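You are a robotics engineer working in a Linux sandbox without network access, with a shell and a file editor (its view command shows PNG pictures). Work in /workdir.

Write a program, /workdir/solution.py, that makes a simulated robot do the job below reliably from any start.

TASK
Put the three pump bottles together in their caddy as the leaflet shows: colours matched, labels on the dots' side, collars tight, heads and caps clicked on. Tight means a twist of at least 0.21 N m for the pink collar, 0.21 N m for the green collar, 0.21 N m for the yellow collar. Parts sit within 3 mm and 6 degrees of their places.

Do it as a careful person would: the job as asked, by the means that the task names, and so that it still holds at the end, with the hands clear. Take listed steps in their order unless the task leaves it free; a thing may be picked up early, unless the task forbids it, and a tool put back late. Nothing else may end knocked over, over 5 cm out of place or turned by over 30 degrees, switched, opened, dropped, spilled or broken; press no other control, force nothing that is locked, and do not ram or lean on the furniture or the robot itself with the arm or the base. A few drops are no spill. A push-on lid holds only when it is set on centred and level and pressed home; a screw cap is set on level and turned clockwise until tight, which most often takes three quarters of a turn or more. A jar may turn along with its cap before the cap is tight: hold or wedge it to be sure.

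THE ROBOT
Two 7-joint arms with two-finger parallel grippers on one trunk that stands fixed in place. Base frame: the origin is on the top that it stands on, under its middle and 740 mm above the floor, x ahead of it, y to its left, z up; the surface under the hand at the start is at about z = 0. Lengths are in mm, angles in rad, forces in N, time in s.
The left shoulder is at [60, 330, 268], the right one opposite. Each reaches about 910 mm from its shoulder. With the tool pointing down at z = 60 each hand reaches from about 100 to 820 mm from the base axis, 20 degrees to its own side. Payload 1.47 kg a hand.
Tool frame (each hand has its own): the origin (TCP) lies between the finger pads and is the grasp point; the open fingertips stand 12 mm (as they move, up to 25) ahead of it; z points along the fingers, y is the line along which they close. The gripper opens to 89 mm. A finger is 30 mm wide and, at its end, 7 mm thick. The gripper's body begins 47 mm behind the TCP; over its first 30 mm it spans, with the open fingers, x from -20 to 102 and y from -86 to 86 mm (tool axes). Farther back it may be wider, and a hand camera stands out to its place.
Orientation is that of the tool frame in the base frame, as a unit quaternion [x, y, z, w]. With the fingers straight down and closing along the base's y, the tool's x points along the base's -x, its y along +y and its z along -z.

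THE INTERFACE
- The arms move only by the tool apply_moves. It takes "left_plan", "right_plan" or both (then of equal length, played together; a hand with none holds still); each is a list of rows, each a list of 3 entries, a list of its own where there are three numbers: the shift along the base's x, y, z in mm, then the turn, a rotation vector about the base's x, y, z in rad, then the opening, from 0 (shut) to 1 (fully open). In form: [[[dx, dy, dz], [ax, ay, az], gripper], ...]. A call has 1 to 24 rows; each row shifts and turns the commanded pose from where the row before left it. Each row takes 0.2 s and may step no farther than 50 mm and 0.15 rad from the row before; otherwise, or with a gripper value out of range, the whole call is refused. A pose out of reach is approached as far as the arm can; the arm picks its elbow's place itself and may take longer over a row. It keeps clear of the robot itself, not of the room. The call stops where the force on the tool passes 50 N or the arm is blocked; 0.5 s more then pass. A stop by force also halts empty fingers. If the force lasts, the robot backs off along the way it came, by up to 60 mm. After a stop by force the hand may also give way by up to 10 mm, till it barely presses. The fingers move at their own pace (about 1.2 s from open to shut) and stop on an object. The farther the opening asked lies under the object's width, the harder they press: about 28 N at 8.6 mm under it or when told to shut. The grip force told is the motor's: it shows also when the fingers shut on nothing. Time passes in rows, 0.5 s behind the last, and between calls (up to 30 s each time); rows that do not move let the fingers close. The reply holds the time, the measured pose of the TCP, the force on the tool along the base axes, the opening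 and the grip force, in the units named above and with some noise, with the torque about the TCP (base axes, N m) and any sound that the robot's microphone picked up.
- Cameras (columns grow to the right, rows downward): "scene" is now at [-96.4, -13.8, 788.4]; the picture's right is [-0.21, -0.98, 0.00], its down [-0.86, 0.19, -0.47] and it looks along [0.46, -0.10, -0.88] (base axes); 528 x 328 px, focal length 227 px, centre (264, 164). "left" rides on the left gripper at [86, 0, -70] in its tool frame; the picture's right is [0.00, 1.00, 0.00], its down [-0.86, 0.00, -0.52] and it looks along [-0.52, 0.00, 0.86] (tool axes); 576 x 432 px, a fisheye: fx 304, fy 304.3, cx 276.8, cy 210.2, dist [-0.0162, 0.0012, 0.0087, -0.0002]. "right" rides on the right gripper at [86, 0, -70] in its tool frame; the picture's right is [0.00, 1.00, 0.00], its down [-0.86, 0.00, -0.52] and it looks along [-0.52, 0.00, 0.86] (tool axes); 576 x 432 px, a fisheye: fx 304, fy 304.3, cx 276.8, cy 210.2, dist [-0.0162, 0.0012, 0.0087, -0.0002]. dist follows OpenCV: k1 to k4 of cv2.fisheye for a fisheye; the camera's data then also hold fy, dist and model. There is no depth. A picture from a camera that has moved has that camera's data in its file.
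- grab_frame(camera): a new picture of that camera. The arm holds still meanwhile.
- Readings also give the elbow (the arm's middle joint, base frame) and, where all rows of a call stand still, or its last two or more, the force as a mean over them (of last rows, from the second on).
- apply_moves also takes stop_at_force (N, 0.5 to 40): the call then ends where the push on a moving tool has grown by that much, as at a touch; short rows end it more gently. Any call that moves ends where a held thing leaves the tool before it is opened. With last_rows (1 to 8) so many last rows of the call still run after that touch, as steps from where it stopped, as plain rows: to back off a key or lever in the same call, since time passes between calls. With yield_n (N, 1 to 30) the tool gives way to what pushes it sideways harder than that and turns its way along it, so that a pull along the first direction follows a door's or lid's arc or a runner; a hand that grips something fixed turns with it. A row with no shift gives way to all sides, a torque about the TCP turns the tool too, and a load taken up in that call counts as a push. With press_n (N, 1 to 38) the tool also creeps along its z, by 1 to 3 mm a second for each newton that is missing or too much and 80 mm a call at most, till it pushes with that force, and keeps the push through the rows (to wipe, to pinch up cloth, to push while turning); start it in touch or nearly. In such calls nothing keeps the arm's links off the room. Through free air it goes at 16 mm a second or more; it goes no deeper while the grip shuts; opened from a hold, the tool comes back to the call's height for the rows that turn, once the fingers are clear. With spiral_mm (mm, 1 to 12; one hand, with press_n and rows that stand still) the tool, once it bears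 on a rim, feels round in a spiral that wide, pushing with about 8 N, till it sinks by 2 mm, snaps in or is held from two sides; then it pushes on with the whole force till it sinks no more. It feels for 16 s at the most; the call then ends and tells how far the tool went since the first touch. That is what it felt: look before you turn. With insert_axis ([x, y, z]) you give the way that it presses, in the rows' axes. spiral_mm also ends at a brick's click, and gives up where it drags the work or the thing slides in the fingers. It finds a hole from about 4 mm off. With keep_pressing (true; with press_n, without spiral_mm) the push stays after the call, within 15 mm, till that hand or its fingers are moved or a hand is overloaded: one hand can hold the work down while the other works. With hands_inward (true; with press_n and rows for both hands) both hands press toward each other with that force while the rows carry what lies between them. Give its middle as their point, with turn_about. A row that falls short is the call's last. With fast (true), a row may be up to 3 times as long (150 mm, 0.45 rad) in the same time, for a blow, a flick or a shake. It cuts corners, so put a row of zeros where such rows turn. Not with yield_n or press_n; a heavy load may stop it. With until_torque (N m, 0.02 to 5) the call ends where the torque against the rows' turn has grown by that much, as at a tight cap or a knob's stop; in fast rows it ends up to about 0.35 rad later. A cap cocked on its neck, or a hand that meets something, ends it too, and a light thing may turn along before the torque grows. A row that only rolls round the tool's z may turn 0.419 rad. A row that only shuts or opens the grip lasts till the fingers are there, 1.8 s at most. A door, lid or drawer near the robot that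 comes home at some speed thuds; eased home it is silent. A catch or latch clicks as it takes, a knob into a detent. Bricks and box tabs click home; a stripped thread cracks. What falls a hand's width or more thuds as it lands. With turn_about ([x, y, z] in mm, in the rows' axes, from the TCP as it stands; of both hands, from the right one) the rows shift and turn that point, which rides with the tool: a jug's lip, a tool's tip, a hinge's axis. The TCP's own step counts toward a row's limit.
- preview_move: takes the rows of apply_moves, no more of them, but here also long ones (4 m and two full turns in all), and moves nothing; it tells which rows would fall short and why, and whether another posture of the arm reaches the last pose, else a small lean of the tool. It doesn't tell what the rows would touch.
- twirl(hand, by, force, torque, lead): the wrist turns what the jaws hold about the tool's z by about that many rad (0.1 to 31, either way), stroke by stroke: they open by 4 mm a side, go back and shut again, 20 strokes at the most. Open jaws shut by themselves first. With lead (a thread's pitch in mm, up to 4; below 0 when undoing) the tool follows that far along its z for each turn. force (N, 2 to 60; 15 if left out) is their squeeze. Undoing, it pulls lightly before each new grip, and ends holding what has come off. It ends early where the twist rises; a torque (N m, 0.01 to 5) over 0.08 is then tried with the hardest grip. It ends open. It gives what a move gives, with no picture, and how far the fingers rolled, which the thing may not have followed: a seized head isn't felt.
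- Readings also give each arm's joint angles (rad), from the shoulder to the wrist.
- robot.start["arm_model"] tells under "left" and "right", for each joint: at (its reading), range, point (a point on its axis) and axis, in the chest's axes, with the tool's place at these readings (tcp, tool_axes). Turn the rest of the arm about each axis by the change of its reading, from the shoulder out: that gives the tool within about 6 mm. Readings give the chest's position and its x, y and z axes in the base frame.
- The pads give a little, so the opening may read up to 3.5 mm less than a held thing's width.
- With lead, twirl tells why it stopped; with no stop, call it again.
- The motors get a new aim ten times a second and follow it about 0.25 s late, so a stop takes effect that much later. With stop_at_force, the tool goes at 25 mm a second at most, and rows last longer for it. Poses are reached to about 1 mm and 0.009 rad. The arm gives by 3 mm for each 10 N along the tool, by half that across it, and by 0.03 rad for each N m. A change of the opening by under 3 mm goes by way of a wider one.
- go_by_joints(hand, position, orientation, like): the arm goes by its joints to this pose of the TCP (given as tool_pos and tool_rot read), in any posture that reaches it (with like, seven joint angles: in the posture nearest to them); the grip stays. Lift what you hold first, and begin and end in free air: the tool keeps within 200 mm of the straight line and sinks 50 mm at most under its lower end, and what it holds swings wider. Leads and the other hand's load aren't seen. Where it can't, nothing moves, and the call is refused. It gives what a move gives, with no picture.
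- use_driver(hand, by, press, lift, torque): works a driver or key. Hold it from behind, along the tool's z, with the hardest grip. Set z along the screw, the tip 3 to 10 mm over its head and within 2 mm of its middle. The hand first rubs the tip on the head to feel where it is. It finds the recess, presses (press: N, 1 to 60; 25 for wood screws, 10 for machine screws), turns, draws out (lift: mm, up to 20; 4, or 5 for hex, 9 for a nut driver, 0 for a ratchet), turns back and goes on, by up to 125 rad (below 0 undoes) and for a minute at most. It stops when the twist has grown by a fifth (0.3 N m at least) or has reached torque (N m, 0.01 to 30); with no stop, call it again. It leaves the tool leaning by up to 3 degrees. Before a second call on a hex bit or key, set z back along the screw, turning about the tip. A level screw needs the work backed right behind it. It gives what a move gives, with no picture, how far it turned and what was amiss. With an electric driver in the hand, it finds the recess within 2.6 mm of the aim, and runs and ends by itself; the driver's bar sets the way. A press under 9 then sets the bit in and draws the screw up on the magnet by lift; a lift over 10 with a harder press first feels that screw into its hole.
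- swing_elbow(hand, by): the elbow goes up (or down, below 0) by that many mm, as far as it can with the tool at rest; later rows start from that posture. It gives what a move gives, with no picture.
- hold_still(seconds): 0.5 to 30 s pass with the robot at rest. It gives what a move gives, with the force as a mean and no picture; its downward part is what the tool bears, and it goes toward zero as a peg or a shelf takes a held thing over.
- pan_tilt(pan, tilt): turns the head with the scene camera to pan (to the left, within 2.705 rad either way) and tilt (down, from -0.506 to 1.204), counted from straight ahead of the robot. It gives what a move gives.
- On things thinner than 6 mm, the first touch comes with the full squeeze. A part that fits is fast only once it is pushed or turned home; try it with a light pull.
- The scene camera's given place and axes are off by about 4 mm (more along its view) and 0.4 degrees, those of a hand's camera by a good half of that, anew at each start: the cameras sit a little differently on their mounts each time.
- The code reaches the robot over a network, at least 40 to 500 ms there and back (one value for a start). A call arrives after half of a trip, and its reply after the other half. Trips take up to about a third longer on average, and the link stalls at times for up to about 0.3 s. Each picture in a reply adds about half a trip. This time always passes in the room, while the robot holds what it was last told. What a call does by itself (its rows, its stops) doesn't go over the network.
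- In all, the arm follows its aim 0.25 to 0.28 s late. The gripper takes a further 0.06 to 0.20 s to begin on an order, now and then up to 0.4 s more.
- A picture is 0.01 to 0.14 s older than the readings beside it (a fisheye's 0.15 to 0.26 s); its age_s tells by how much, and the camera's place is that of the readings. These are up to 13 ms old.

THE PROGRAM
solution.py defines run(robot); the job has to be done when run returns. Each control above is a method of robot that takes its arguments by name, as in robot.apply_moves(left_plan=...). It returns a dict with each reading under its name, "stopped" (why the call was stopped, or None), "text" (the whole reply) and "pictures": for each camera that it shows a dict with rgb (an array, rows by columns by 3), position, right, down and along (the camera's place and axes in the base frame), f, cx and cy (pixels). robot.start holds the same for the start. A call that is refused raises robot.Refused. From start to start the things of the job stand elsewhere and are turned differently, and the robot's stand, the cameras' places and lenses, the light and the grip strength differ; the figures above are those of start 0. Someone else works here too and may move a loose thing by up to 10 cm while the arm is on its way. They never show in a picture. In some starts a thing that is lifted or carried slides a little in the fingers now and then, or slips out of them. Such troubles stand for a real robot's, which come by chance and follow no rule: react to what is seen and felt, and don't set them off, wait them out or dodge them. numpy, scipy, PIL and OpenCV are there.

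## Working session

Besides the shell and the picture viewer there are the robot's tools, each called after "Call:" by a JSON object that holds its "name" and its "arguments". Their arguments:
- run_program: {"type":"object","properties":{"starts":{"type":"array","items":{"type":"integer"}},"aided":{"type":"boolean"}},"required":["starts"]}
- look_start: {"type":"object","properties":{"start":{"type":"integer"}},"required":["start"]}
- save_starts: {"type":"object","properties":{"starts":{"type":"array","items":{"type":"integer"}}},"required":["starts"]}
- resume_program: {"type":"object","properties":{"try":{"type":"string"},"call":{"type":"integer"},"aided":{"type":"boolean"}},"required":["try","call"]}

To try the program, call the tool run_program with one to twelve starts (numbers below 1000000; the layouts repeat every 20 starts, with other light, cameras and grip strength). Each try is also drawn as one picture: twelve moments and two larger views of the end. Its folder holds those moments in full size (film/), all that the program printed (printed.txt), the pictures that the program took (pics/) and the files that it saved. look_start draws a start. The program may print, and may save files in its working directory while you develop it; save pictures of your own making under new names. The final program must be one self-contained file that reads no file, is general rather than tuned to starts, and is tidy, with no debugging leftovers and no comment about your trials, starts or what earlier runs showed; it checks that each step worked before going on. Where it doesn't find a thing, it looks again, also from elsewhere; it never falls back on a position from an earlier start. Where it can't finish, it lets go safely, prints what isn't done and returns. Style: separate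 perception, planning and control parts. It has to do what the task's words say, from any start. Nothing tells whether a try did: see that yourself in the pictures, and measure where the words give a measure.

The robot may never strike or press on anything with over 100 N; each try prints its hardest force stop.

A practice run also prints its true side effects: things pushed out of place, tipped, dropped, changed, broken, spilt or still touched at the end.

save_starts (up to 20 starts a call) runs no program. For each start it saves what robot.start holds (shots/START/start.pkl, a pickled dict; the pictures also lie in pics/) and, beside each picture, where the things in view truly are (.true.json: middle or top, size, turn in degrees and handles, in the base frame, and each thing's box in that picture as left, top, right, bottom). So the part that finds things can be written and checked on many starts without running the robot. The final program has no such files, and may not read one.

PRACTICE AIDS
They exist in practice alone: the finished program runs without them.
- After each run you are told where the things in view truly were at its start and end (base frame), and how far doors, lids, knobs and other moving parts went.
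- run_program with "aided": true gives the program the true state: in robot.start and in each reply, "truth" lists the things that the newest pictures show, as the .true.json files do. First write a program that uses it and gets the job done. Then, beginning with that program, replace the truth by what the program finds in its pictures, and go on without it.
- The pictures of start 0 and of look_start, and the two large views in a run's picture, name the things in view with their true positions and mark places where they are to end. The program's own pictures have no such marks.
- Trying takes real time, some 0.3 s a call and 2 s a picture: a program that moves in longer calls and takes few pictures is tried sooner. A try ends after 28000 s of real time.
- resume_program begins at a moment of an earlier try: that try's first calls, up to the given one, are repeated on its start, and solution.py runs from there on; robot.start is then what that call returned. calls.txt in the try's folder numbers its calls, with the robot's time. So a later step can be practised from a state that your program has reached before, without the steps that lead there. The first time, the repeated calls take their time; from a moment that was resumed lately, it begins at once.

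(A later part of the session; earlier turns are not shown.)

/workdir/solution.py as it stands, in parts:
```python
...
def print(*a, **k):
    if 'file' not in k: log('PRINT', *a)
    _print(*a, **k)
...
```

```bash
cd /workdir; cat dev.py; grep -h "head" runs/023_start143/log.txt | head -60
```

```text
# ---- DEV HOOKS ----
import pickle, time, traceback, os, sys
np.set_printoptions(precision=1, suppress=True, linewidth=250)
cv2.setNumThreads(1)
_LOG = open('log.txt', 'w'); _CL = open('calls.log', 'w')
_TN = {'bottle': 'bottle', 'pump': 'pump', 'collar': 'collar', 'head': 'pump head', 'cap': 'travel cap'}
_S = {'t': 0, 'n': 0, 'truth': {}, 'job': None}
def log(*a): print(f"{_S['t']:.0f}s #{_S['n']}", *a, file=_LOG, flush=True)
_print = print
def print(*a, **k):
    if 'file' not in k: log('PRINT', *a)
    _print(*a, **k)
def _centre(kind, pose):
    return to_outer(pose, {'bottle': [0, 0, 53], 'pump': [0, 0, -33.5], 'collar': [0, 0, 9], 'head': [0, -3, 7.5], 'cap': [0, 0, 32], 'caddy': [0, 0, 20]}[kind])
def _truth(th): return _S['truth'].get((th.colour + ' ' + _TN[th.kind]) if th.colour else 'bottle caddy')
def _err(th, pose=None):
    pose = th.pose if pose is None else pose; t = _truth(th)
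    if pose is None: return 'LOST' + (f' true {t["centre"]}' if t else '')
    if t is None: return f'{_centre(th.kind, pose)} tilt {np.degrees(tilt_of(pose)):.0f}'
    y = f" yaw{np.degrees(wrap(heading(pose[:3, 0]) - np.radians(t['yaw']))):+.0f}" if th.kind in ('bottle', 'head', 'caddy') and t['tilt'] < 5 else ''
    return f"err{_centre(th.kind, pose) - t['centre']} tilt {t['tilt']}{np.degrees(tilt_of(pose)) - t['tilt']:+.0f}{y}"
class _Proxy:
    def __init__(s, robot):
        s.robot, s.start, s.Refused = robot, dict(robot.start), robot.Refused
        s.out = None; s.note('start', {}, s.start)
    def note(s, name, kw, r):
        _S['t'] = r.get('time_s', _S['t'])
        job = _S['job']; held = job and job.hands.load and _truth(job.hands.load.part)
        for t in r.get('truth') or []:
            old = _S['truth'].get(t['name'])
            if old and 'centre' in t and old is not held and (norm(np.subtract(t['centre'], old['centre'])) > 3 or abs(t.get('tilt', 0) - old.get('tilt', 0)) > 5):
                log('TRUTH MOVE', t['name'], old['centre'], old['yaw'], old.get('tilt'), '->', t['centre'], t['yaw'], t.get('tilt'))
            _S['truth'][t['name']] = t
        h = kw.get('hand') or kw.get('camera') or ('left' if 'left_plan' in kw else 'right')
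        rows = kw.get(h + '_plan'); held = job and job.hands.load and _truth(job.hands.load.part)
        extra = {k: v for k, v in r.items() if not k.startswith(('left_', 'right_', 'chest', 'head', 'stopped in')) and v is not None and k not in ('text', 'truth', 'pictures', 'time_s', 'arm_model', 'taken') and 'joints allow' not in k}
        if extra.get('stopped'): extra['stopped'] = extra['stopped'].split('; the commanded')[0].replace('the force on the tool changed by as much as was asked', 'FORCE')
        if h + '_tool_pos' in r:
            T = make_pose(r[h + '_tool_pos'], Rotation.from_quat(r[h + '_tool_rot']).as_matrix())
            _print(_S['n'], _S['t'], name[:5], h[0], f'{len(rows)}x{np.sum([x[0] for x in rows], 0)}' if rows else '', {k: v for k, v in kw.items() if k[:4] in ('stop', 'pres', 'by', 'unti')} or '',
                   r[h + '_tool_pos'], f'y{heading(T[:3, 1]) - math.pi / 2:.2f} t{tool_tilt(T):.2f}', 'F', r[h + '_wrist_force'], 'M', r[h + '_moment'], 'w', r[h + '_grip_width'], extra or '',
                   np.round(r[h + '_joint angles'], 2).tolist() if name == 'go_by_joints' or extra.get('stopped') else '', f"held {to_inner(T, held['centre'])} {held['tilt']}" if held else '', file=_CL, flush=True)
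        if extra.get('heard') not in (None, 'snap'): log('HEARD', extra['heard'])
        if s.out:
            rec = dict(r); rec['pictures'] = {c: dict(p, rgb=None) for c, p in (r.get('pictures') or {}).items()} if name == 'grab_frame' else {}
            pickle.dump((name, kw, rec), s.out); s.out.flush()
    def __getattr__(s, name):
        def call(**kw):
            r = getattr(s.robot, name)(**kw); _S['n'] += 1; s.note(name, kw, r); return r
        return call
def _after(cls, name, text):
    f = getattr(cls, name)
    def g(self, *a, **k):
        t = time.process_time(); r = f(self, *a, **k); out = text(self, r, *a); t = time.process_time() - t
        if out: log(name, out, f'({t:.0f}s cpu)' if t > 3 else '')
        return r
    setattr(cls, name, g)
def _surveyed(job, r):
    return '\n   ' + '\n   '.join([f'caddy {_err(job.scene.caddy)} leaflet {job.scene.leaflet.pose is not None} boards {len(job.scene.boards)} rack {job.scene.rack.pose is not None}'] + [f'{p.name} LOST' for p in job.scene.parts.values() if p.pose is None])
_after(Job, 'survey', _surveyed)
_after(Scene, 'orient_caddy', lambda s, r: f'{r:.2f}')
_after(Scene, 'update', lambda s, r, p, first: f'{p.name} q{r.quality:.2f} lead{r.lead:.2f} since{p.since} {_err(p)}')
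_after(Planner, 'grasp', lambda s, r, p, *a: 'NONE' if r is None else f'{p.name} {r[0]} tilt{np.degrees(tool_tilt(p.pose @ inverse(r[1].hold))):.0f}>{"seat" if r[1].attitude is None else round(np.degrees(tool_tilt(r[1].attitude)))} open{r[1].opening:.0f}')
_after(Hands, 'pick', lambda s, r, h, p, g: f'w{s.load.grasp.width} {_err(p, s.rig.tool(h) @ s.load.grasp.hold)}')
_after(Scene, 'fit_hold', lambda s, r, p, tool, hold, view, spin: f'v{view.number} d{to_outer(r, p.shape.middle) - to_outer(hold, p.shape.middle)} {np.degrees(difference(r, hold)[1])} {_err(p, tool @ r)}')
_follow = Scene.follow
def _f(s, things, riders, views, *a, **k):
    th = things[0]; p = th.pose; r = _follow(s, things, riders, views, *a, **k)
    log('  follow', th.name, len(things), r, 'q', np.round([s.quality(t, views) for t in things], 2).tolist(), f'd{(th.pose - p)[:2, 3]} {_err(th)}'); return r
Scene.follow = _f
_after(Scene, 'is_raised', lambda s, r, b, *a: f"{r} {_err(b)}")
_feel = Hands.feel
def _g(s, goal, force, stride=5.0):
    load = s.load; r = _feel(s, goal, force, stride)
    if load.grasp.attitude is None and (r or stride < 5):
        log('  feel', force, 'touch' if r else 'free', 'h%.1f' % ((s.rig.tool(load.hand) @ load.grasp.hold)[2, 3] - SEAT_HEIGHTS[load.part.kind]), 'off', (s.rig.tool(load.hand) - goal)[:2, 3], 'snap' * s.rig.snapped)
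    return r
Hands.feel = _g
_after(Hands, 'screw_on', lambda s, r, t: f'{r} {_truth(s.load.part)}')
_install = Job.install
def _in(s, p):
    if not p.seated: _install(s, p); log('install', f'{p.name} seated={p.seated} {_err(p)}\n')
Job.install = _in
_run = run
_init = Job.__init__
def _i(s, robot): _init(s, robot); _S['job'] = s
Job.__init__ = _i
def run(robot):
    try: _run(_Proxy(robot))
    except Exception:
        log(traceback.format_exc()); _print(traceback.format_exc()[-600:])
    log('END cpu %.0f' % time.process_time())
_after(Scene, 'seat_offset', lambda s, r, p, v: f'{p.name} {r and np.array([r[0], np.degrees(r[1]), np.degrees(r[2])])} {_err(p, s.seat(p))}')
_after(Scene, 'label_score', lambda s, r, *a: f'{r:.2f}')
_after(Scene, 'still_there', lambda s, r, p, first: f'{p.name} {r} {_err(p)}' if r is False else '')
_after(Scene, 'find_furniture', lambda s, r: f'{r and r.name} table {s.table.ravel()}')
_after(Scene, 'find_set', lambda s, r, f: _err(s.caddy))
_after(Hands, 'look', lambda s, r, *a: '' if r else 'NO LOOK')
_after(Hands, 'turn_head', lambda s, r, *a: 'TURNED')
def _sb(s, text): Exception.__init__(s, text); log('SETBACK', text[:170])
Setback.__init__ = _sb
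_fh = Job.free_hand
def _fh2(s):
    if isinstance(sys.exc_info()[1], ValueError): log('VALUEERROR', traceback.format_exc())
    _fh(s)
Job.free_hand = _fh2
_after(Planner, 'gets_hemmed_in', lambda s, r, p: f'{p.name} {r}')
import json
_deliver = Hands.deliver
def _dl(s):
    load = s.load
    state = dict(hand=load.hand, key=[load.part.kind, load.part.colour], joints=s.rig.joints(load.hand).tolist(), tool=s.rig.tool(load.hand).tolist(), hold=load.grasp.hold.tolist(), width=load.grasp.width,
                 opening=load.grasp.opening, attitude=None if load.grasp.attitude is None else load.grasp.attitude.tolist(), table=s.scene.table.tolist(), planned=_S.get('planned'),
                 things={t.name: (t.pose.tolist(), t.seated) for t in s.scene.things()}, boards=[b.pose.tolist() for b in s.scene.boards])
    try: return _deliver(s)
    except Setback as e:
        if 'no clear way' in str(e): open(f'deliver_{_S["n"]}.txt', 'w').write(json.dumps(state))
        raise
Hands.deliver = _dl
_pg = Planner.grasp
def _pg2(s, p, *a, **k):
    r = _pg(s, p, *a, **k)
    if r: _S['planned'] = [p.pose.tolist(), r[1].hold.tolist(), r[1].width]
    return r
Planner.grasp = _pg2
139s #89 grasp yellow head right tilt38>38 open31 (12s cpu)
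139s #89 gets_hemmed_in yellow head False (12s cpu)
139s #89 grasp yellow head right tilt38>38 open31 (12s cpu)
139s #89 gets_hemmed_in yellow head False (12s cpu)
992s #451 update pink head q0.78 lead0.98 since0 err[ 0.2  0.5 -0.6] tilt 0+0 yaw+0 
992s #451 grasp pink head right tilt30>30 open31 
1034s #476 update pink head q0.65 lead1.34 since87 err[ 0.5  0.7 -0.5] tilt 0+0 yaw+0 
1034s #476 grasp pink head right tilt0>seat open31 
1081s #511 seat_offset pink head [-0.4  0.3 -0.4] err[ 0.1  0.4 -0.3] tilt 1-1 yaw-0 
1081s #511 install pink head seated=True err[ 0.1  0.4 -0.3] tilt 1-1 yaw-0
1094s #520 update green head q0.78 lead0.83 since0 err[ 0.3  0.9 -0. ] tilt 90-0 
1094s #520 grasp green head right tilt52>15 open37 
1151s #550 still_there green head False err[-1.1 -5.9  2.1] tilt 0+23 yaw+19 
1151s #550 update green head q0.75 lead1.47 since99 err[ 0.3  0.6 -0.5] tilt 0+0 yaw-1 
1151s #550 grasp green head right tilt0>seat open31 
1195s #583 seat_offset green head [ 1.1  0.6 -1.1] err[-0.2  1.3 -0.3] tilt 1-1 yaw+1 
1195s #583 install green head seated=True err[-0.2  1.3 -0.3] tilt 1-1 yaw+1
1204s #591 update yellow head q0.85 lead0.96 since0 err[ 0.3  1.2 -0.8] tilt 0+0 yaw-1 
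1204s #591 grasp yellow head right tilt22>23 open38 (12s cpu)
1232s #598 TRUTH MOVE yellow pump head [164.0, -221.0, 8.0] -118.0 0 -> [167.0, -222.0, 8.0] -118.0 0
1251s #614 update yellow head q0.86 lead1.27 since111 err[ 0.2  1.  -0.5] tilt 0+0 yaw+1 
1251s #614 grasp yellow head right tilt0>seat open31 
1303s #651 seat_offset yellow head [ 1.2  1.1 -1.3] err[ 0.1  1.4 -1.3] tilt 1-1 yaw+1 
1303s #651 install yellow head seated=True err[ 0.1  1.4 -1.3] tilt 1-1 yaw+1
```

```bash
cd /workdir; for d in runs/023_*; do echo "== $d"; awk '/grasp (pink|green|yellow) head .*seat/{on=1} on&&/feel/{printf "%s | ", substr($0, index($0,"feel"))} /install .* head/{print ""; print "   ", $0; on=0}' $d/log.txt | sed 's/off \[[^]]*\]//g' | cut -c1-220; done 2>/dev/null | head -120
```

```text
== runs/023_start143
feel 4.0 touch h5.7   | feel 12.0 free h-0.5  snap | 
    1081s #511 install pink head seated=True err[ 0.1  0.4 -0.3] tilt 1-1 yaw-0
feel 4.0 free h5.9   | feel 12.0 free h-0.6  snap | 
    1195s #583 install green head seated=True err[-0.2  1.3 -0.3] tilt 1-1 yaw+1
feel 4.0 touch h5.0   | feel 12.0 free h0.5  snap | 
    1303s #651 install yellow head seated=True err[ 0.1  1.4 -1.3] tilt 1-1 yaw+1
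== runs/023_start144
feel 6.0 touch h0.4   | feel 6.0 free h0.4   | feel 6.0 touch h0.3   | feel 4.0 touch h0.1   | feel 4.0 free h0.5   | feel 4.0 touch h0.6   | feel 5.0 touch h13.3   | feel 5.0 free h8.9   | feel 5.0 touch h9.6   | feel 5
    1323s #682 install pink head seated=True err[ 0.1 -1.1 -0.3] tilt 0+0 yaw-2
feel 4.0 free h6.0   | feel 12.0 free h-1.0  snap | 
    1444s #757 install green head seated=True err[ 0.1 -0.4 -0.3] tilt 1-1 yaw+2
feel 4.0 free h6.1   | feel 12.0 free h-0.8  snap | 
    1514s #807 install yellow head seated=True err[ 0.3 -0.5 -0.2] tilt 1-1 yaw-1
== runs/023_start145
feel 6.0 touch h28.5   | feel 6.0 touch h29.2   | feel 6.0 touch h29.3   | feel 6.0 touch h0.9   | feel 6.0 touch h0.5   | feel 6.0 touch h0.4   | feel 4.0 touch h0.8   | feel 4.0 touch h0.5   | feel 4.0 touch h-0.1   | 
    1450s #740 install pink head seated=True err[ 0.2 -0.6 -0.1] tilt 0+0 yaw-1
feel 4.0 free h6.1   | feel 12.0 free h-0.5  snap | 
    1540s #804 install green head seated=True err[ 0.4  0.  -0.1] tilt 0+0 yaw+1
feel 4.0 touch h5.9   | feel 12.0 free h0.3  snap | 
    1663s #890 install yellow head seated=True err[ 0.2 -0.3 -1.1] tilt 0+0 yaw-1
== runs/023_start147
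feel 4.0 free h6.0   | feel 12.0 free h-0.2  snap | 
    1339s #633 install pink head seated=True err[-1.2 -0.1 -0.2] tilt 1-1 yaw-0
feel 4.0 touch h4.8   | feel 12.0 free h-0.4  snap | 
    1452s #712 install green head seated=True err[-0.8  0.1 -1.2] tilt 1-1 yaw+1
feel 4.0 touch h5.8   | feel 12.0 free h0.6  snap | 
    1510s #755 install yellow head seated=True err[-0.8 -0.5 -1.2] tilt 1-1 yaw-0
== runs/023_start149
feel 4.0 touch h5.9   | feel 12.0 free h0.7  snap | 
    1123s #563 install pink head seated=True err[ 0.3 -0.9 -1.2] tilt 0+0 yaw-1
feel 4.0 free h5.6   | feel 12.0 free h-0.3  snap | 
    1238s #639 install green head seated=True err[ 0.5 -0.6 -1.1] tilt 1-1 yaw+1
feel 4.0 free h5.9   | feel 12.0 free h-0.7  snap | 
    1309s #683 install yellow head seated=True err[ 0.2 -0.8 -0.1] tilt 0+0 yaw-1
== runs/023_start152
feel 4.0 free h6.1   | feel 12.0 free h-0.4  snap | 
    1206s #591 install pink head seated=True err[-0.7 -0.3 -0.2] tilt 1-1 yaw-0
feel 4.0 touch h6.3   | feel 12.0 free h0.2  snap | 
    1273s #636 install green head seated=True err[-1.4 -0.2 -0.2] tilt 1-1 yaw+1
feel 4.0 touch h6.2   | feel 12.0 free h0.2  snap | 
    1378s #707 install yellow head seated=True err[-0.  -0.5 -0.2] tilt 0+0 yaw-0
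== runs/023_start154
feel 6.0 touch h0.3   | feel 6.0 touch h0.7   | feel 6.0 touch h0.2   | feel 4.0 touch h1.6   | feel 4.0 touch h0.7   | feel 4.0 free h-0.0   | feel 5.0 free h9.0   | feel 5.0 touch h13.1   | feel 5.0 touch h9.0   | feel
    1164s #599 install pink head seated=True err[ 2.  -0.1 -1.1] tilt 1-1 yaw+0
feel 4.0 touch h5.9   | feel 12.0 free h0.5  snap | 
    1223s #642 install green head seated=True err[ 0.6  0.3 -0.1] tilt 0+0 yaw+4
feel 4.0 touch h5.7   | feel 12.0 free h-0.3  snap | 
    1326s #710 install yellow head seated=True err[ 1.1 -1.2 -0.1] tilt 1-1 yaw+0
== runs/023_start155
feel 6.0 touch h1.2   | feel 6.0 touch h0.1   | feel 6.0 free h0.4   | feel 4.0 touch h0.9   | feel 4.0 touch h0.0   | feel 4.0 touch h-0.2   | feel 5.0 free h9.3   | feel 5.0 touch h12.3   | feel 5.0 touch h9.1   | feel
    1065s #501 install pink head seated=True err[ 0.1 -0.4 -0.1] tilt 1-1 yaw+0
feel 4.0 touch h6.0   | feel 12.0 free h1.1  snap | 
    1126s #544 install green head seated=True err[-0.4 -0.2 -2.1] tilt 1-1 yaw-2
feel 4.0 free h6.2   | feel 12.0 free h-0.7  snap | 
    1204s #599 install yellow head seated=True err[-1.3 -0.3 -0.1] tilt 0+0 yaw-2
== runs/023_start156
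feel 4.0 touch h6.3   | feel 12.0 free h-0.3  snap | 
    1214s #551 install pink head seated=True err[ 2.   1.1 -0.2] tilt 1-1 yaw-0
feel 4.0 free h5.7   | feel 12.0 free h-0.6  snap | 
    1325s #615 install green head seated=True err[-0.3 -0.1 -1.2] tilt 1-1 yaw-0
feel 4.0 free h5.6   | feel 12.0 free h-0.9  snap | 
    1447s #692 install yellow head seated=True err[ 1.3  0.8 -0.2] tilt 1-1 yaw-0
== runs/023_start157
feel 4.0 touch h5.5   | feel 12.0 free h3.5   | feel 12.0 free h-0.9  snap | 
    1372s #664 install pink head seated=True err[-0.2 -0.4 -0.2] tilt 1-1 yaw+0
feel 4.0 touch h6.4   | feel 12.0 free h-0.2  snap | 
    1442s #711 install green head seated=True err[-0.2 -0.9 -0.2] tilt 1-1 yaw+1
feel 4.0 free h6.4   | feel 12.0 free h0.0  snap | 
    1511s #759 install yellow head seated=True err[ 0.5 -0.1 -0.2] tilt 1-1 yaw-3
== runs/023_start158
feel 4.0 touch h6.1   | feel 12.0 free h-0.3  snap | 
    935s #450 install pink head seated=True err[-0.7  1.  -0.1] tilt 0+0 yaw+1
feel 4.0 touch h5.9   | feel 12.0 free h-0.5  snap | 
    1020s #512 install green head seated=True err[-0.6  1.1 -0.1] tilt 0+0 yaw+1
feel 4.0 touch h5.7   | feel 12.0 free h-0.4  snap | 
    1114s #578 install yellow head seated=True err[-0.2  1.1 -0.1] tilt 0+0 yaw+1
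== runs/023_start159
feel 6.0 touch h1.0   | feel 6.0 touch h28.3   | feel 6.0 free h0.3   | feel 6.0 touch h0.9   | feel 4.0 touch h0.0   | feel 4.0 free h0.4   | feel 4.0 touch h0.3   | feel 5.0 touch h9.0   | feel 5.0 free h8.9   | feel 5
    1183s #598 install pink head seated=True err[-0.4  1.2 -0.1] tilt 1-1 yaw+2
feel 4.0 free h5.8   | feel 12.0 free h-1.3  snap | 
    1319s #685 install green head seated=True err[-0.1  0.9 -0.2] tilt 1-1 yaw+0
feel 4.0 touch h5.8   | feel 12.0 free h1.1  snap | 
    1374s #730 install yellow head seated=True err[-0.9  0.1 -2.3] tilt 1-1 yaw+0
```

```bash
cd /workdir; cat src/b_models.py; ls runs/023_start145
```

```text
# ======================================================================================
# Models of the parts, the furniture and the robot
# ======================================================================================

COLOURS = ("pink", "green", "yellow")
STEPS = ("bottle", "pump", "collar", "head", "cap")
HANDS = ("left", "right")

# A part's z axis points up when it is assembled; labels, nozzles and the caddy's dots face its -y.
POCKETS = {"pink": -75.0, "green": 0.0, "yellow": 75.0}
SEAT_HEIGHTS = {"bottle": 10.0, "pump": 116.0, "collar": 103.0, "head": 136.5, "cap": 94.0}
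CADDY_HEIGHT = 40.0
BOARD_HEIGHT = 8.0
RACK_HEIGHT = 116.0
LEAFLET_SHEET = make_pose((0, 0, 0), turn(Y * math.radians(30.3)))
RACK_PITCH = 70.0
TABLE_SIZE = np.array([800.0, 1400.0])
SIDE_WALL_GAP = 90.0  # from the table's right edge; the back wall stands at its far edge

# A mark tells poses with like outlines apart. Its score is gain * (layer - reference - threshold),
# with the reference taken at a second set of points if there is one.
Mark = namedtuple("Mark", "points normals layer gain threshold reference", defaults=[None])


class Shape:
    """What a kind of thing looks like, in its own frame."""

    def __init__(self, blocks, contours=None, tint=0.5, marks=(), spins=1, flips=False, spacing=3.0):
        self.blocks = blocks
        self.solid = Solid.of(blocks)
        self.contours = contours or blocks
        self.contour_vertices = [block.vertices() for block in self.contours]
        self.tint = tint
        self.marks = marks
        self.middle = blocks[0].frame[:3, 3]
        self.vertices = np.vstack([block.corners for block in blocks])
        self.size = norm(self.vertices - self.middle).max()
        self.cloud = np.vstack([block.surface(spacing) for block in blocks])
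        turns = [np.eye(4)] + [turned(np.eye(4), X * math.pi, self.middle)] * flips
        self.lookalikes = [flip @ make_pose(rotation=turn(Z * spin)) for flip in turns for spin in circle(spins)]


def square(half, zs, radius=0.0, x=0.0):
    return box((x - half, x + half), (-half, half), zs, radius)


def make_shapes():
    label = lattice([-10, 0, 10], [-23], [44, 56, 68]).reshape(-1, 3)
    nozzle = np.array([[0, -y, 11.5] for y in (11.5, 12.5, 13.5)])
    pockets = [square(23.75, (CADDY_HEIGHT, CADDY_HEIGHT), x=x) for x in POCKETS.values()]
    dots = [rod((x, -39, 20), (x, -37, 20), 6.0) for x in POCKETS.values()]
    return {
        "bottle": Shape([square(22.9, (0, 83), 5.0), disc(17.1, 83, 89), disc(11.05, 89, 106)],
                        spins=4, flips=True,
                        marks=[Mark(label, -Y, "tint", -4.0, 0.25), Mark(ring(7, 100, 8), None, "tint", 8.0, 0.25)]),
        "pump": Shape([disc(6.5, 2.6, 17), disc(10.6, 0, 2.6), disc(5.6, -27, 0),
                       disc(2.85, 17, 29, white=True), disc(2.0, -96, -27, white=True)], spacing=2.5),
        "collar": Shape([disc(15.55, 0, 18)], flips=True,
                        marks=[Mark(ring(9.8, 18), Z, "luma", 3.0, -0.2, ring(13.8, 18)),
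                               Mark(ring(9.8, 0), -Z, "luma", -3.0, -0.2, ring(13.8, 0))]),
        "head": Shape([disc(8.5, 0, 14.7), rod((0, -7, 11.5), (0, -14.3, 11.5), 2.4)], spins=24, flips=True,
                      marks=[Mark(nozzle, None, "tint", 4.0, 0.15),
                             Mark(ring(1.5, 15, 6), Z, "luma", 2.0, -0.25, ring(6.5, 15, 6)),
                             Mark(ring(1.5, 0, 6), -Z, "luma", -2.0, -0.25, ring(6.5, 0, 6))], spacing=2.5),
        "cap": Shape([disc(19.3, 0, 63), disc(20.0, 0, 8)], tint=0.2, flips=True,
                     marks=[Mark(ring(20, 4), ring(1, 0), "tint", 4.0, 0.0, ring(19.3, 16))]),
        "caddy": Shape([box((-114, 114), (-38, 38), (0, CADDY_HEIGHT), 12.0)] + dots, spacing=4.0,
                       contours=[box((-114, 114), (-38, 38), (CADDY_HEIGHT, CADDY_HEIGHT), 12.0)] + pockets),
        "board": Shape([box((-120, 120), (-125, 125), (0, BOARD_HEIGHT), 10.0)], tint=0.17, spacing=5.0,
                       contours=[box((-120, 120), (-125, 125), (BOARD_HEIGHT, BOARD_HEIGHT), 10.0)]),
        "rack": Shape([box((-15, 15), (-102, 102), (108, RACK_HEIGHT))]
                      + [box((-17, 17), (side * 93, side * 103), (0, RACK_HEIGHT)) for side in (-1, 1)],
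                      spacing=4.0),
        "leaflet": Shape([box((-2, 6), (-215, 215), (0, 310), frame=LEAFLET_SHEET),
                          box((0, 200), (-215, 215), (0, 6)), box((100, 200), (-215, 215), (0, 170))],
                         contours=[box((0, 0), (-210, 210), (7, 306), frame=LEAFLET_SHEET)], spacing=9.0),
        "post": Shape([disc(43, 0, 85), box((-130, 62), (-26, 26), (78, 104)),
                       rod((0, 0, 90), (-110, 0, 600), 27)], spacing=7.0),
    }


SHAPES = make_shapes()


class Thing:
    """Something on the table, with what is believed about it."""

    def __init__(self, kind, colour=None, pose=None):
        self.kind, self.colour, self.shape = kind, colour, SHAPES[kind]
        self.name = f"{colour} {kind}" if colour else kind
        self.pose = pose
        self.since = 0  # the first view that shows it where it is now
        self.seated = False
        self.last_place = None  # where to look for it if its pose is not known

    def at(self, pose):
        return Thing(self.kind, self.colour, pose)

    @property
    def middle(self):
        return to_outer(self.pose, self.shape.middle)

    @property
    def solid(self):
        return self.shape.solid.at(self.pose)

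    @property
    def cloud(self):
        return to_outer(self.pose, self.shape.cloud)


def other_hand(hand):
    return HANDS[1 - HANDS.index(hand)]


FULL_OPENING = 89.0
CAMERA_MOUNT = make_pose((85.65, 0, -70.25), turn(Y * -0.5433) @ turn(Z * math.pi / 2))
HAND_BODY = [box((-22, 22), (-45, 45), (-78, -47)), box((-38, 38), (-52, 52), (-150, -76), 30.0),
             box((-57, -30), (-18, 18), (-120, -77)), disc(48, -250, -150)]
HAND_CAMERA = [box((66, 107), (-18, 18), (-100, -57)), box((30, 90), (-18, 18), (-127, -82))]


def finger_angle(opening):
    return math.asin((opening / 2 - 9) / 55)


def tip_reach(opening):
    """How far the fingertips stand ahead of the tool's origin."""
    return 55 * math.cos(finger_angle(opening)) - 29.9


def finger_blocks(opening):
    """The fingers and their knuckles, in the tool frame."""
    inner, tip, angle = opening / 2, tip_reach(opening), finger_angle(opening) + 0.42
    knuckle = np.array([35 + 50 * math.sin(angle), -91 + 50 * math.cos(angle)])
    blocks = []
    for side in (-1, 1):
        blocks.append(box((-15, 15), (side * inner, side * (inner + 9)), (tip - 8, tip)))
        blocks.append(box((-15, 15), (side * inner, side * (inner + 12.5)), (tip - 46, tip - 8)))
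        for start, end in (((inner + 11, tip - 46), knuckle), ((35, -91), knuckle)):
            ends = np.array([[0, side * start[0], start[1]], [0, side * end[0], end[1]]])
            along = unit(ends[1] - ends[0])
            frame = make_pose(ends.mean(0), np.column_stack([X, np.cross(along, X), along]))
            blocks.append(Block(frame, (17, 9, norm(ends[1] - ends[0]) / 2 + 7)))
    return blocks


class Kinematics:
    """One arm's joints, as a product of turns about their axes."""

    LINK_RADIUS = 52.0

    def __init__(self, model, chest):
        self.zero = np.array(model["at"])
        self.limits = np.array(model["range"])
        self.limits[3, 1] += 0.1  # with its elbow folded shut, the arm gains a little by swinging it aside
        self.points = to_outer(chest, model["point"])
        self.axes = unit(np.array(model["axis"]) @ chest[:3, :3].T)
        tool_axes = Rotation.from_matrix(np.array(model["tool_axes"]).T).as_matrix()
        self.tool = chest @ make_pose(model["tcp"], tool_axes)
        self.base = self.points[0] * [1, 1, 0]
        self.cross = np.cross(np.eye(3), self.axes[:, None])

    def forward(self, joints):
        """The tool's pose, and a point on each joint's axis with that axis."""
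        angles = (joints - self.zero)[:, None, None]
        turns = np.eye(3) + np.sin(angles) * self.cross + (1 - np.cos(angles)) * (self.cross @ self.cross)
        links = np.tile(np.eye(4), (7, 1, 1))
        links[:, :3, :3] = turns
        links[:, :3, 3] = self.points - (turns @ self.points[:, :, None])[..., 0]
        for index in range(1, 7):
            links[index] = links[index - 1] @ links[index]
        points = (links[:, :3, :3] @ self.points[:, :, None])[..., 0] + links[:, :3, 3]
        return links[6] @ self.tool, points, (links[:, :3, :3] @ self.axes[:, :, None])[..., 0]

    def follow(self, joints, goal, rounds=4, untwist=False):
        """The joints that reach the goal with the least motion, as the arm picks them, or None."""
        joints = np.array(joints, float)
        for _ in range(rounds + 1):
            tool, points, axes = self.forward(joints)
            shift, rotation = difference(goal, tool)
            error = np.concatenate([shift / 300, rotation])
            twist = np.zeros(7)
            twist[2] = -0.5 * joints[2] * untwist
            if norm(error) < 0.003 and abs(twist[2]) < 0.02:
                return joints
            levers = (tool[:3, 3] - points) / 300
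            speeds = axes[:, [1, 2, 0]] * levers[:, [2, 0, 1]] - axes[:, [2, 0, 1]] * levers[:, [1, 2, 0]]
            jacobian = np.hstack([speeds, axes]).T
            error = error * min(1, 0.4 / (norm(error) + 1e-9)) - jacobian @ twist
            joints += twist + jacobian.T @ np.linalg.solve(jacobian @ jacobian.T + 1e-4 * np.eye(6), error)
        return None

    def natural(self, goal):
        """The joints for a pose with the tool pointing down and the elbow up, or None."""
        bearing = heading(goal[:3, 3] - self.base)
        roll = wrap(bearing - heading(goal[:3, 0]))
        joints = self.follow([bearing * self.axes[0, 2], 0, 0, 2, 0, 1.3, roll], goal, 25, untwist=True)
        if joints is None:
            return None
        joints[6] = wrap(joints[6])
        return joints if self.slack(joints) > 0.1 else None

    def slack(self, joints):
        """How far the joints are from their nearest limit."""
        return min((joints - self.limits[:, 0]).min(), (self.limits[:, 1] - joints).min())

    def spine(self, joints):
        """Points along the middle of the arm, from its foot to above the wrist."""
        tool, points, _ = self.forward(joints)
        return np.array([self.base, points[1], points[3], points[5], to_outer(tool, -Z * 240)])

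    def blocks(self, joints):
        spine = self.spine(joints)
        links = [rod(start, end, self.LINK_RADIUS) for start, end in zip(spine, spine[1:])]
        return links + [rod(self.base, self.base + Z * 14, 64)]

    def foot_room(self):
        """The room round the arm's foot that the robot keeps its hands out of."""
        tiers = [(0, 0, 14, 67), (18, 14, 24, 58), (18, 24, 95, 67), (0, 95, 330, 76)]
        return [rod(self.base + [ahead, 0, bottom], self.base + [ahead, 0, top], radius)
                for ahead, bottom, top, radius in tiers]

    def room(self, joints):
        """The room round the whole arm that the robot keeps the other arm out of."""
        spine = self.spine(joints)
        links = [rod(start, end, 100) for start, end in zip(spine[1:], spine[2:])]
        return self.foot_room() + [rod(self.base + Z * 195, self.base + Z * 340, 133)] + links
calls.log
calls.txt
deliver_417.txt
deliver_655.txt
film
film.png
log.txt
pics
printed.txt
solution.py
```

```bash
cd /workdir; for s in 155 159 143 158; do echo "== $s"; grep -n "feel 12.0" runs/023_start$s/log.txt | while read l; do n=$(echo "$l" | sed 's/.*#\([0-9]*\) .*/\1/'); awk -v n=$n '$1>=n-1 && $1<=n+1' runs/023_start$s/calls.log | cut -c1-260; echo; done; done
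```

```text
== 155
493 1055.7 apply r 6x[ 0.1 -0.2 -5.7] {'stop_at_force': 4.0} [394.3, 75.8, 170.9] y-3.11 t0.01 F [0.2, -0.7, 1.8] M [0.01, 0.0, -0.01] w 16.8   held [-2.5 -0.3 19.9] 1
494 1058.6 apply r 11x[  0.3  -0.1 -10.1] {'stop_at_force': 12.0} [395.0, 76.9, 164.6] y-3.11 t0.01 F [-2.1, -2.1, 8.1] M [-0.05, 0.03, 0.01] w 16.8 {'heard': 'snap'}  held [-2.1 -0.1 20.6] 1
495 1060.2 apply r 1x[0. 0. 0.]  [394.7, 76.7, 164.4] y-3.11 t0.01 F [0.2, 0.0, 0.3] M [0.03, 0.01, -0.01] w 30.9   held [-2.8  0.7 20.4] 1

535 1112.2 apply r 7x[ 0.2 -0.1 -6. ] {'stop_at_force': 4.0} [394.0, 0.9, 175.6] y0.05 t0.00 F [0.2, -1.0, 2.0] M [0.0, -0.01, 0.01] w 16.8 {'stopped': 'stopped in row 7 (right hand): FORCE'} [0.59, 0.06, 0.19, 2.13, -0.01, 0.96, -2.4] held [ 2.  -0.8 25.6] 0
536 1115.1 apply r 11x[ -0.2  -0.5 -10.1] {'stop_at_force': 12.0} [394.2, 1.4, 170.7] y0.05 t0.01 F [-1.8, -0.9, 7.3] M [-0.02, 0.03, 0.01] w 16.8 {'heard': 'snap'}  held [ 2.1  0.6 24.7] 0
537 1116.7 apply r 1x[0. 0. 0.]  [394.0, 1.3, 170.5] y0.05 t0.01 F [-0.7, -0.3, 0.3] M [-0.01, -0.02, -0.01] w 30.1   held [ 1.9 -0.3 24.5] 1

575 1166.5 apply r 6x[ 0.3  0.3 -5.9] {'stop_at_force': 4.0} [394.7, -75.1, 170.8] y-0.03 t0.00 F [0.8, 1.6, 3.2] M [0.03, -0.01, 0.02] w 16.7   held [ 2.7 -0.  19.8] 0
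576 1169.3 apply r 11x[ -0.4  -0.3 -10.2] {'stop_at_force': 12.0} [395.1, -74.3, 163.9] y-0.03 t0.00 F [-2.4, -1.3, 10.0] M [-0.08, 0.05, 0.0] w 16.7 {'heard': 'snap'}  held [ 2.1  0.2 19.9] 0
577 1171.0 apply r 1x[0. 0. 0.]  [394.9, -74.7, 163.8] y-0.03 t0.00 F [0.9, 0.6, -0.3] M [-0.01, 0.0, 0.0] w 30.8   held [ 2.9 -0.4 19.8] 0

== 159
573 1144.8 apply r 6x[ 0.1  0.3 -6. ] {'stop_at_force': 4.0} [439.9, -173.8, 170.8] y-1.72 t0.01 F [0.1, -0.7, 2.7] M [-0.01, 0.04, -0.01] w 16.6   held [ 2.6 -0.3 19.8] 1
574 1147.6 apply r 11x[  0.4  -0.3 -10.4] {'stop_at_force': 12.0} [441.2, -172.5, 164.1] y-1.71 t0.01 F [-2.8, -2.2, 10.7] M [-0.05, 0.05, 0.01] w 16.6 {'heard': 'snap'}  held [ 3.2 -0.6 20.1] 1
575 1149.2 apply r 1x[0. 0. 0.]  [440.8, -172.6, 164.0] y-1.71 t0.01 F [0.3, 0.3, -0.8] M [0.0, -0.02, 0.01] w 30.9   held [ 1.3 -0.8 20. ] 1

677 1310.7 apply r 6x[-0.1 -0.2 -5.7] {'stop_at_force': 4.0} [367.4, -158.9, 171.5] y1.32 t0.01 F [0.4, -0.7, 1.7] M [0.0, -0.02, 0.0] w 16.7   held [-3.1  0.  20.5] 0
678 1313.5 apply r 11x[ -0.6   0.3 -10. ] {'stop_at_force': 12.0} [367.7, -158.1, 164.4] y1.33 t0.01 F [-0.7, -1.6, 10.9] M [-0.02, 0.03, 0.01] w 16.7 {'heard': 'snap'}  held [-3.1  0.6 20.4] 1
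679 1315.1 apply r 1x[0. 0. 0.]  [367.6, -158.4, 164.4] y1.33 t0.01 F [-0.3, 0.2, -0.3] M [-0.01, -0.02, 0.01] w 31.0   held [-2.4  0.3 20.4] 1

720 1361.7 apply r 6x[-0.2  0.2 -5.4] {'stop_at_force': 4.0} [294.4, -142.1, 169.5] y1.36 t0.00 F [0.3, -0.2, 0.0] M [0.0, -0.03, 0.02] w 17.0 {'stopped': 'stopped in row 6 (right hand): FORCE'} [0.08, -0.61, 0.57, 2.68, 0.37, 1.03, 2.14] held [-3.2  0.1 18.5]
721 1364.5 apply r 11x[ -1.4  -0.3 -10.1] {'stop_at_force': 12.0} [293.1, -141.2, 164.8] y1.36 t0.01 F [0.8, -0.8, 7.3] M [0.01, -0.03, -0.01] w 17.0 {'heard': 'snap'}  held [-3.1 -0.1 18.8] 1
722 1365.9 apply r 1x[0. 0. 0.]  [293.1, -141.2, 164.7] y1.36 t0.01 F [0.2, -0.4, -0.2] M [0.02, -0.02, -0.01] w 26.9   held [-3.3 -1.1 18.7] 1

== 143
501 1068.2 apply r 6x[ 0.5  0.1 -5.6] {'stop_at_force': 4.0} [261.0, -178.4, 170.6] y-0.84 t0.00 F [-0.3, 0.7, 0.4] M [-0.03, 0.03, -0.01] w 16.9 {'stopped': 'stopped in row 6 (right hand): FORCE'} [1.21, -0.86, -0.54, 2.81, -0.44, 1.15, -1.27] held [-3.3 -0.2
502 1071.1 apply r 11x[ -0.6   0.6 -10. ] {'stop_at_force': 12.0} [261.5, -176.4, 164.4] y-0.84 t0.01 F [-0.6, -2.0, 8.7] M [-0.07, 0.02, 0.03] w 16.9 {'heard': 'snap'}  held [-3.6  0.  20.4] 1
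503 1072.7 apply r 1x[0. 0. 0.]  [261.5, -176.4, 164.5] y-0.84 t0.01 F [-0.7, 0.4, -0.2] M [0.03, -0.01, -0.02] w 31.0   held [-3.6 -1.4 20.5] 1

573 1182.7 apply r 7x[ 0.3  0.  -6.4] {'stop_at_force': 4.0} [317.2, -127.0, 171.4] y-0.85 t0.01 F [1.2, -0.5, 3.1] M [-0.04, 0.0, -0.02] w 17.0   held [-3.3 -0.5 20.4] 0
574 1185.5 apply r 11x[  0.2  -0.5 -10.3] {'stop_at_force': 12.0} [318.6, -126.8, 164.8] y-0.85 t0.01 F [-1.5, -1.1, 10.7] M [-0.01, -0.01, -0.03] w 17.0 {'heard': 'snap'}  held [-3.1  0.2 20.8] 0
575 1187.1 apply r 1x[0. 0. 0.]  [318.3, -127.0, 164.7] y-0.85 t0.01 F [0.3, 0.2, 0.0] M [0.02, -0.01, -0.02] w 30.8   held [-3.2 -0.9 20.7] 1

641 1291.0 apply r 7x[ 0.5 -0.  -6.3] {'stop_at_force': 4.0} [374.2, -77.6, 170.4] y-0.84 t0.01 F [0.0, 0.4, -1.0] M [0.0, 0.0, 0.01] w 16.7 {'stopped': 'stopped in row 7 (right hand): FORCE'} [1.25, -0.17, -0.56, 2.37, -0.13, 0.92, -1.52] held [-2.8 -0.2 20.4
642 1293.6 apply r 10x[-0.2 -0.5 -9.3] {'stop_at_force': 12.0} [374.7, -77.4, 165.9] y-0.85 t0.01 F [0.0, -1.3, 7.6] M [0.0, 0.04, 0.0] w 16.7 {'heard': 'snap'}  held [-1.9 -0.2 19.9] 1
643 1295.3 apply r 1x[0. 0. 0.]  [374.5, -77.6, 165.8] y-0.85 t0.01 F [0.2, -1.3, 0.0] M [0.01, 0.01, -0.01] w 31.0   held [-2.6 -0.5 20.8] 1

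== 158
440 922.2 apply r 7x[ 0.2  0.2 -6.2] {'stop_at_force': 4.0} [166.4, -162.0, 170.7] y-0.09 t0.01 F [0.1, -0.3, 0.0] M [0.0, 0.01, 0.0] w 16.9 {'stopped': 'stopped in row 7 (right hand): FORCE'} [1.66, -1.21, -0.57, 2.92, -0.55, 1.4, -1.51] held [-2.4  0.2 19.7]
441 925.0 apply r 11x[ -0.3  -0.8 -10.2] {'stop_at_force': 12.0} [167.2, -162.5, 164.3] y-0.09 t0.01 F [-0.9, -0.9, 8.5] M [-0.02, 0.04, -0.04] w 16.9 {'heard': 'snap'}  held [-1.9 -0.5 20.3] 0
442 926.6 apply r 1x[0. 0. 0.]  [166.9, -162.5, 164.3] y-0.09 t0.01 F [-0.6, 0.0, 0.0] M [0.03, 0.04, -0.03] w 30.6   held [-2.2 -0.4 20.3] 0

502 1007.4 apply r 7x[-0.4 -0.1 -6. ] {'stop_at_force': 4.0} [171.6, -86.3, 171.2] y-0.07 t0.01 F [-0.8, 0.0, 1.0] M [0.03, 0.01, -0.04] w 16.8 {'stopped': 'stopped in row 7 (right hand): FORCE'} [0.48, -0.82, 0.63, 2.76, 0.49, 1.13, -2.35] held [-2.3  0.5 20.
503 1010.2 apply r 11x[  0.1  -0.4 -10. ] {'stop_at_force': 12.0} [172.4, -86.0, 164.8] y-0.07 t0.00 F [1.2, -1.4, 8.1] M [-0.05, 0.01, -0.01] w 16.8 {'heard': 'snap'}  held [-1.6  0.  20.8] 0
504 1011.8 apply r 1x[0. 0. 0.]  [172.4, -86.4, 164.8] y-0.07 t0.00 F [-0.2, 0.1, -0.5] M [-0.04, 0.05, 0.05] w 30.7   held [-2.6 -0.5 20.8] 0

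568 1101.9 apply r 6x[ 0.2  0.3 -5.8] {'stop_at_force': 4.0} [176.5, -12.7, 171.7] y-0.08 t0.01 F [-0.6, 0.2, 0.4] M [-0.02, 0.02, 0.0] w 16.7 {'stopped': 'stopped in row 6 (right hand): FORCE'} [0.6, -0.46, 0.6, 2.58, 0.3, 0.97, -2.09] held [-3.4  0.  20.7] 1
569 1104.5 apply r 10x[ 0.  -0.6 -9.8] {'stop_at_force': 12.0} [176.8, -12.9, 165.6] y-0.09 t0.01 F [-1.5, -1.0, 7.4] M [-0.02, 0.0, 0.0] w 16.7 {'heard': 'snap'}  held [-3.   0.1 21.6] 0
570 1106.0 apply r 1x[0. 0. 0.]  [176.7, -13.3, 165.5] y-0.09 t0.01 F [-0.4, -0.8, -0.4] M [0.0, 0.01, 0.01] w 30.7   held [-3.2 -0.5 21.5] 0
```

```bash
cd /workdir; sed -n 533,540p runs/023_start155/calls.txt | cut -c1-200; grep -h "install .* \(pump\|collar\|head\)" runs/023_start155/log.txt runs/023_start159/log.txt | cut -c1-120
cat > /workdir/exp_press.py <<'EOF'
import numpy as np
def run(robot):
    def show(tag, r):
        t = [(x['name'], x['centre']) for x in r.get('truth') or [] if 'green' in x['name']]
        print(tag, r['right_tool_pos'], r['right_wrist_force'], r.get('heard'), r.get('stopped') and r['stopped'][:40], t)
    show('start', robot.start)
    for depth in (1.5, 1.5, 1.5):
        r = robot.apply_moves(right_plan=[[[0, 0, -depth / 2], [0, 0, 0], 0]] * 2 + [[[0, 0, 0], [0, 0, 0], 0]] * 2)
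        show('push', r)
    r = robot.apply_moves(right_plan=[[[0, 0, 0], [0, 0, 0], 0.35]])
    show('open', r)
    r = robot.apply_moves(right_plan=[[[0, 0, 25], [0, 0, 0], 0.35]] * 2)
    show('up', r)
    r = robot.apply_moves(right_plan=[[[0, 0, 0], [0, 0, 0], 0.35]] * 2)
    show('up', r)
EOF
cp exp_press.py solution.py
```

```text
533 1108.6 s apply_moves
534 1109.6 s apply_moves
535 1112.2 s apply_moves
536 1115.1 s apply_moves
537 1116.7 s apply_moves
538 1117.8 s apply_moves
539 1118.6 s apply_moves
540 1118.7 s grab_frame
424s #247 install pink pump seated=True err[-0.2 -0.2 -0.6] tilt 0+0
472s #279 install green pump seated=True err[ 0.8 -0.3 -0.6] tilt 0+0
532s #315 install yellow pump seated=True err[ 0.6 -0.8 -0.6] tilt 0+0
729s #385 install pink collar seated=True err[ 0.7  0.  -0.1] tilt 0+0
877s #421 install green collar seated=True err[ 0.6 -0.9 -0.1] tilt 0+0
1008s #461 install yellow collar seated=True err[-0.3 -0.2 -0.1] tilt 0+0
1065s #501 install pink head seated=True err[ 0.1 -0.4 -0.1] tilt 1-1 yaw+0
1126s #544 install green head seated=True err[-0.4 -0.2 -2.1] tilt 1-1 yaw-2
1204s #599 install yellow head seated=True err[-1.3 -0.3 -0.1] tilt 0+0 yaw-2
456s #282 install pink pump seated=True err[-1.1  1.  -0.6] tilt 0+0
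496s #312 install green pump seated=True err[ 0.4  0.2 -0.7] tilt 0+0
536s #341 install yellow pump seated=True err[-0.6 -0.5 -0.8] tilt 0+0
689s #380 install pink collar seated=True err[ 0.2  0.2 -0.1] tilt 0+0
901s #458 install green collar seated=True err[ 0.9  0.6 -0.2] tilt 0+0
1088s #535 install yellow collar seated=True err[ 0.8  0.9 -0.3] tilt 0+0
1183s #598 install pink head seated=True err[-0.4  1.2 -0.1] tilt 1-1 yaw+2
1319s #685 install green head seated=True err[-0.1  0.9 -0.2] tilt 1-1 yaw+0
1374s #730 install yellow head seated=True err[-0.9  0.1 -2.3] tilt 1-1 yaw+0
```

Call:
{"name": "resume_program", "arguments": {"try": "023_start155", "call": 536, "aided": true}}

```text
start 155: the program ran to its end; ended at 1123 s after 6 calls; force stops 0; side effects: none; picture: runs/024_start155/film.png
truly, at the start (base frame, mm): bottle caddy middle [395.0, 0.0, 20.0], turned -90.0 degrees; pink bottle middle [128.0, 426.0, 53.0], turned -38.0 degrees; pink pump middle [463.0, -360.0, 83.0], turned -90.0 degrees; green bottle middle [641.0, 333.0, 53.0], turned -74.0 degrees; green pump middle [463.0, -220.0, 83.0], turned -90.0 degrees; yellow bottle middle [488.0, 320.0, 61.0], turned 162.0 degrees; yellow pump middle [463.0, -290.0, 83.0], turned -90.0 degrees; pink collar middle [183.0, -349.0, 9.0], turned 71.0 degrees; pink pump head middle [208.0, -62.0, 8.0], turned 161.0 degrees; pink travel cap middle [217.0, 121.0, 32.0], turned -92.0 degrees; green collar middle [423.0, -445.0, 9.0], turned -82.0 degrees; green pump head middle [385.0, -187.0, 16.0], turned -101.0 degrees; green travel cap middle [473.0, 120.0, 32.0], turned 104.0 degrees; yellow collar middle [291.0, -49.0, 9.0], turned -139.0 degrees; yellow pump head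 middle [222.0, -130.0, 8.0], turned 138.0 degrees; yellow travel cap middle [299.0, 114.0, 32.0], turned 19.0 degrees
truly, at the end (base frame, mm): bottle caddy middle [395.0, 0.0, 20.0], turned -90.0 degrees; pink bottle middle [395.0, 75.0, 63.0], turned -89.0 degrees; pink pump middle [395.0, 76.0, 82.0], turned -74.0 degrees; green bottle middle [395.0, 1.0, 63.0], turned -90.0 degrees; green pump middle [395.0, 1.0, 82.0], turned -87.0 degrees; yellow bottle middle [395.0, -75.0, 63.0], turned -91.0 degrees; yellow pump middle [395.0, -75.0, 82.0], turned -78.0 degrees; pink collar middle [395.0, 75.0, 112.0], turned 127.0 degrees; pink pump head middle [392.0, 76.0, 144.0], turned -90.0 degrees; pink travel cap middle [217.0, 121.0, 32.0], turned -92.0 degrees; green collar middle [395.0, 1.0, 112.0], turned -91.0 degrees; green pump head middle [392.0, 1.0, 144.0], turned -88.0 degrees; green travel cap middle [473.0, 120.0, 32.0], turned 104.0 degrees; yellow collar middle [395.0, -75.0, 112.0], turned -150.0 degrees; yellow pump head middle [222.0, -130.0, 8.0], turned 138.0 degrees; yellow travel cap middle [299.0, 114.0, 32.0], turned 19.0 degrees
start [394.2, 1.6, 170.8] [-0.4, -0.8, 6.4] snap None [('green bottle', [395.0, 1.0, 63.0]), ('green pump', [395.0, 1.0, 83.0]), ('green collar', [396.0, 1.0, 113.0]), ('green pump head', [392.0, 2.0, 146.0]), ('green travel cap', [473.0, 120.0, 32.0])]
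push [394.4, 1.6, 169.1] [-1.7, -1.7, 8.4] None None [('green bottle', [396.0, 1.0, 63.0]), ('green pump', [395.0, 1.0, 83.0]), ('green collar', [396.0, 1.0, 113.0]), ('green pump head', [392.0, 2.0, 144.0]), ('green travel cap', [473.0, 120.0, 32.0])]
push [394.6, 1.6, 168.9] [-1.5, -2.3, 8.4] None None [('green bottle', [396.0, 1.0, 63.0]), ('green pump', [395.0, 1.0, 83.0]), ('green collar', [396.0, 1.0, 113.0]), ('green pump head', [392.0, 2.0, 144.0]), ('green travel cap', [473.0, 120.0, 32.0])]
push [395.3, 2.1, 168.7] [-2.7, -2.3, 12.7] None None [('green bottle', [396.0, 1.0, 63.0]), ('green pump', [396.0, 2.0, 83.0]), ('green collar', [397.0, 2.0, 113.0]), ('green pump head', [393.0, 2.0, 144.0]), ('green travel cap', [473.0, 120.0, 32.0])]
open [395.1, 2.0, 168.8] [0.4, 0.3, 1.0] None None [('green bottle', [395.0, 1.0, 63.0]), ('green pump', [395.0, 1.0, 82.0]), ('green collar', [395.0, 1.0, 112.0]), ('green pump head', [392.0, 1.0, 144.0]), ('green travel cap', [473.0, 120.0, 32.0])]
up [393.8, -0.1, 211.1] [-0.1, 0.4, 0.7] None None [('green bottle', [395.0, 1.0, 63.0]), ('green pump', [395.0, 1.0, 82.0]), ('green collar', [395.0, 1.0, 112.0]), ('green pump head', [392.0, 1.0, 144.0]), ('green travel cap', [473.0, 120.0, 32.0])]
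up [393.8, 0.0, 211.3] [0.2, 0.0, -0.2] None None [('green bottle', [395.0, 1.0, 63.0]), ('green pump', [395.0, 1.0, 82.0]), ('green collar', [395.0, 1.0, 112.0]), ('green pump head', [392.0, 1.0, 144.0]), ('green travel cap', [473.0, 120.0, 32.0])]
```

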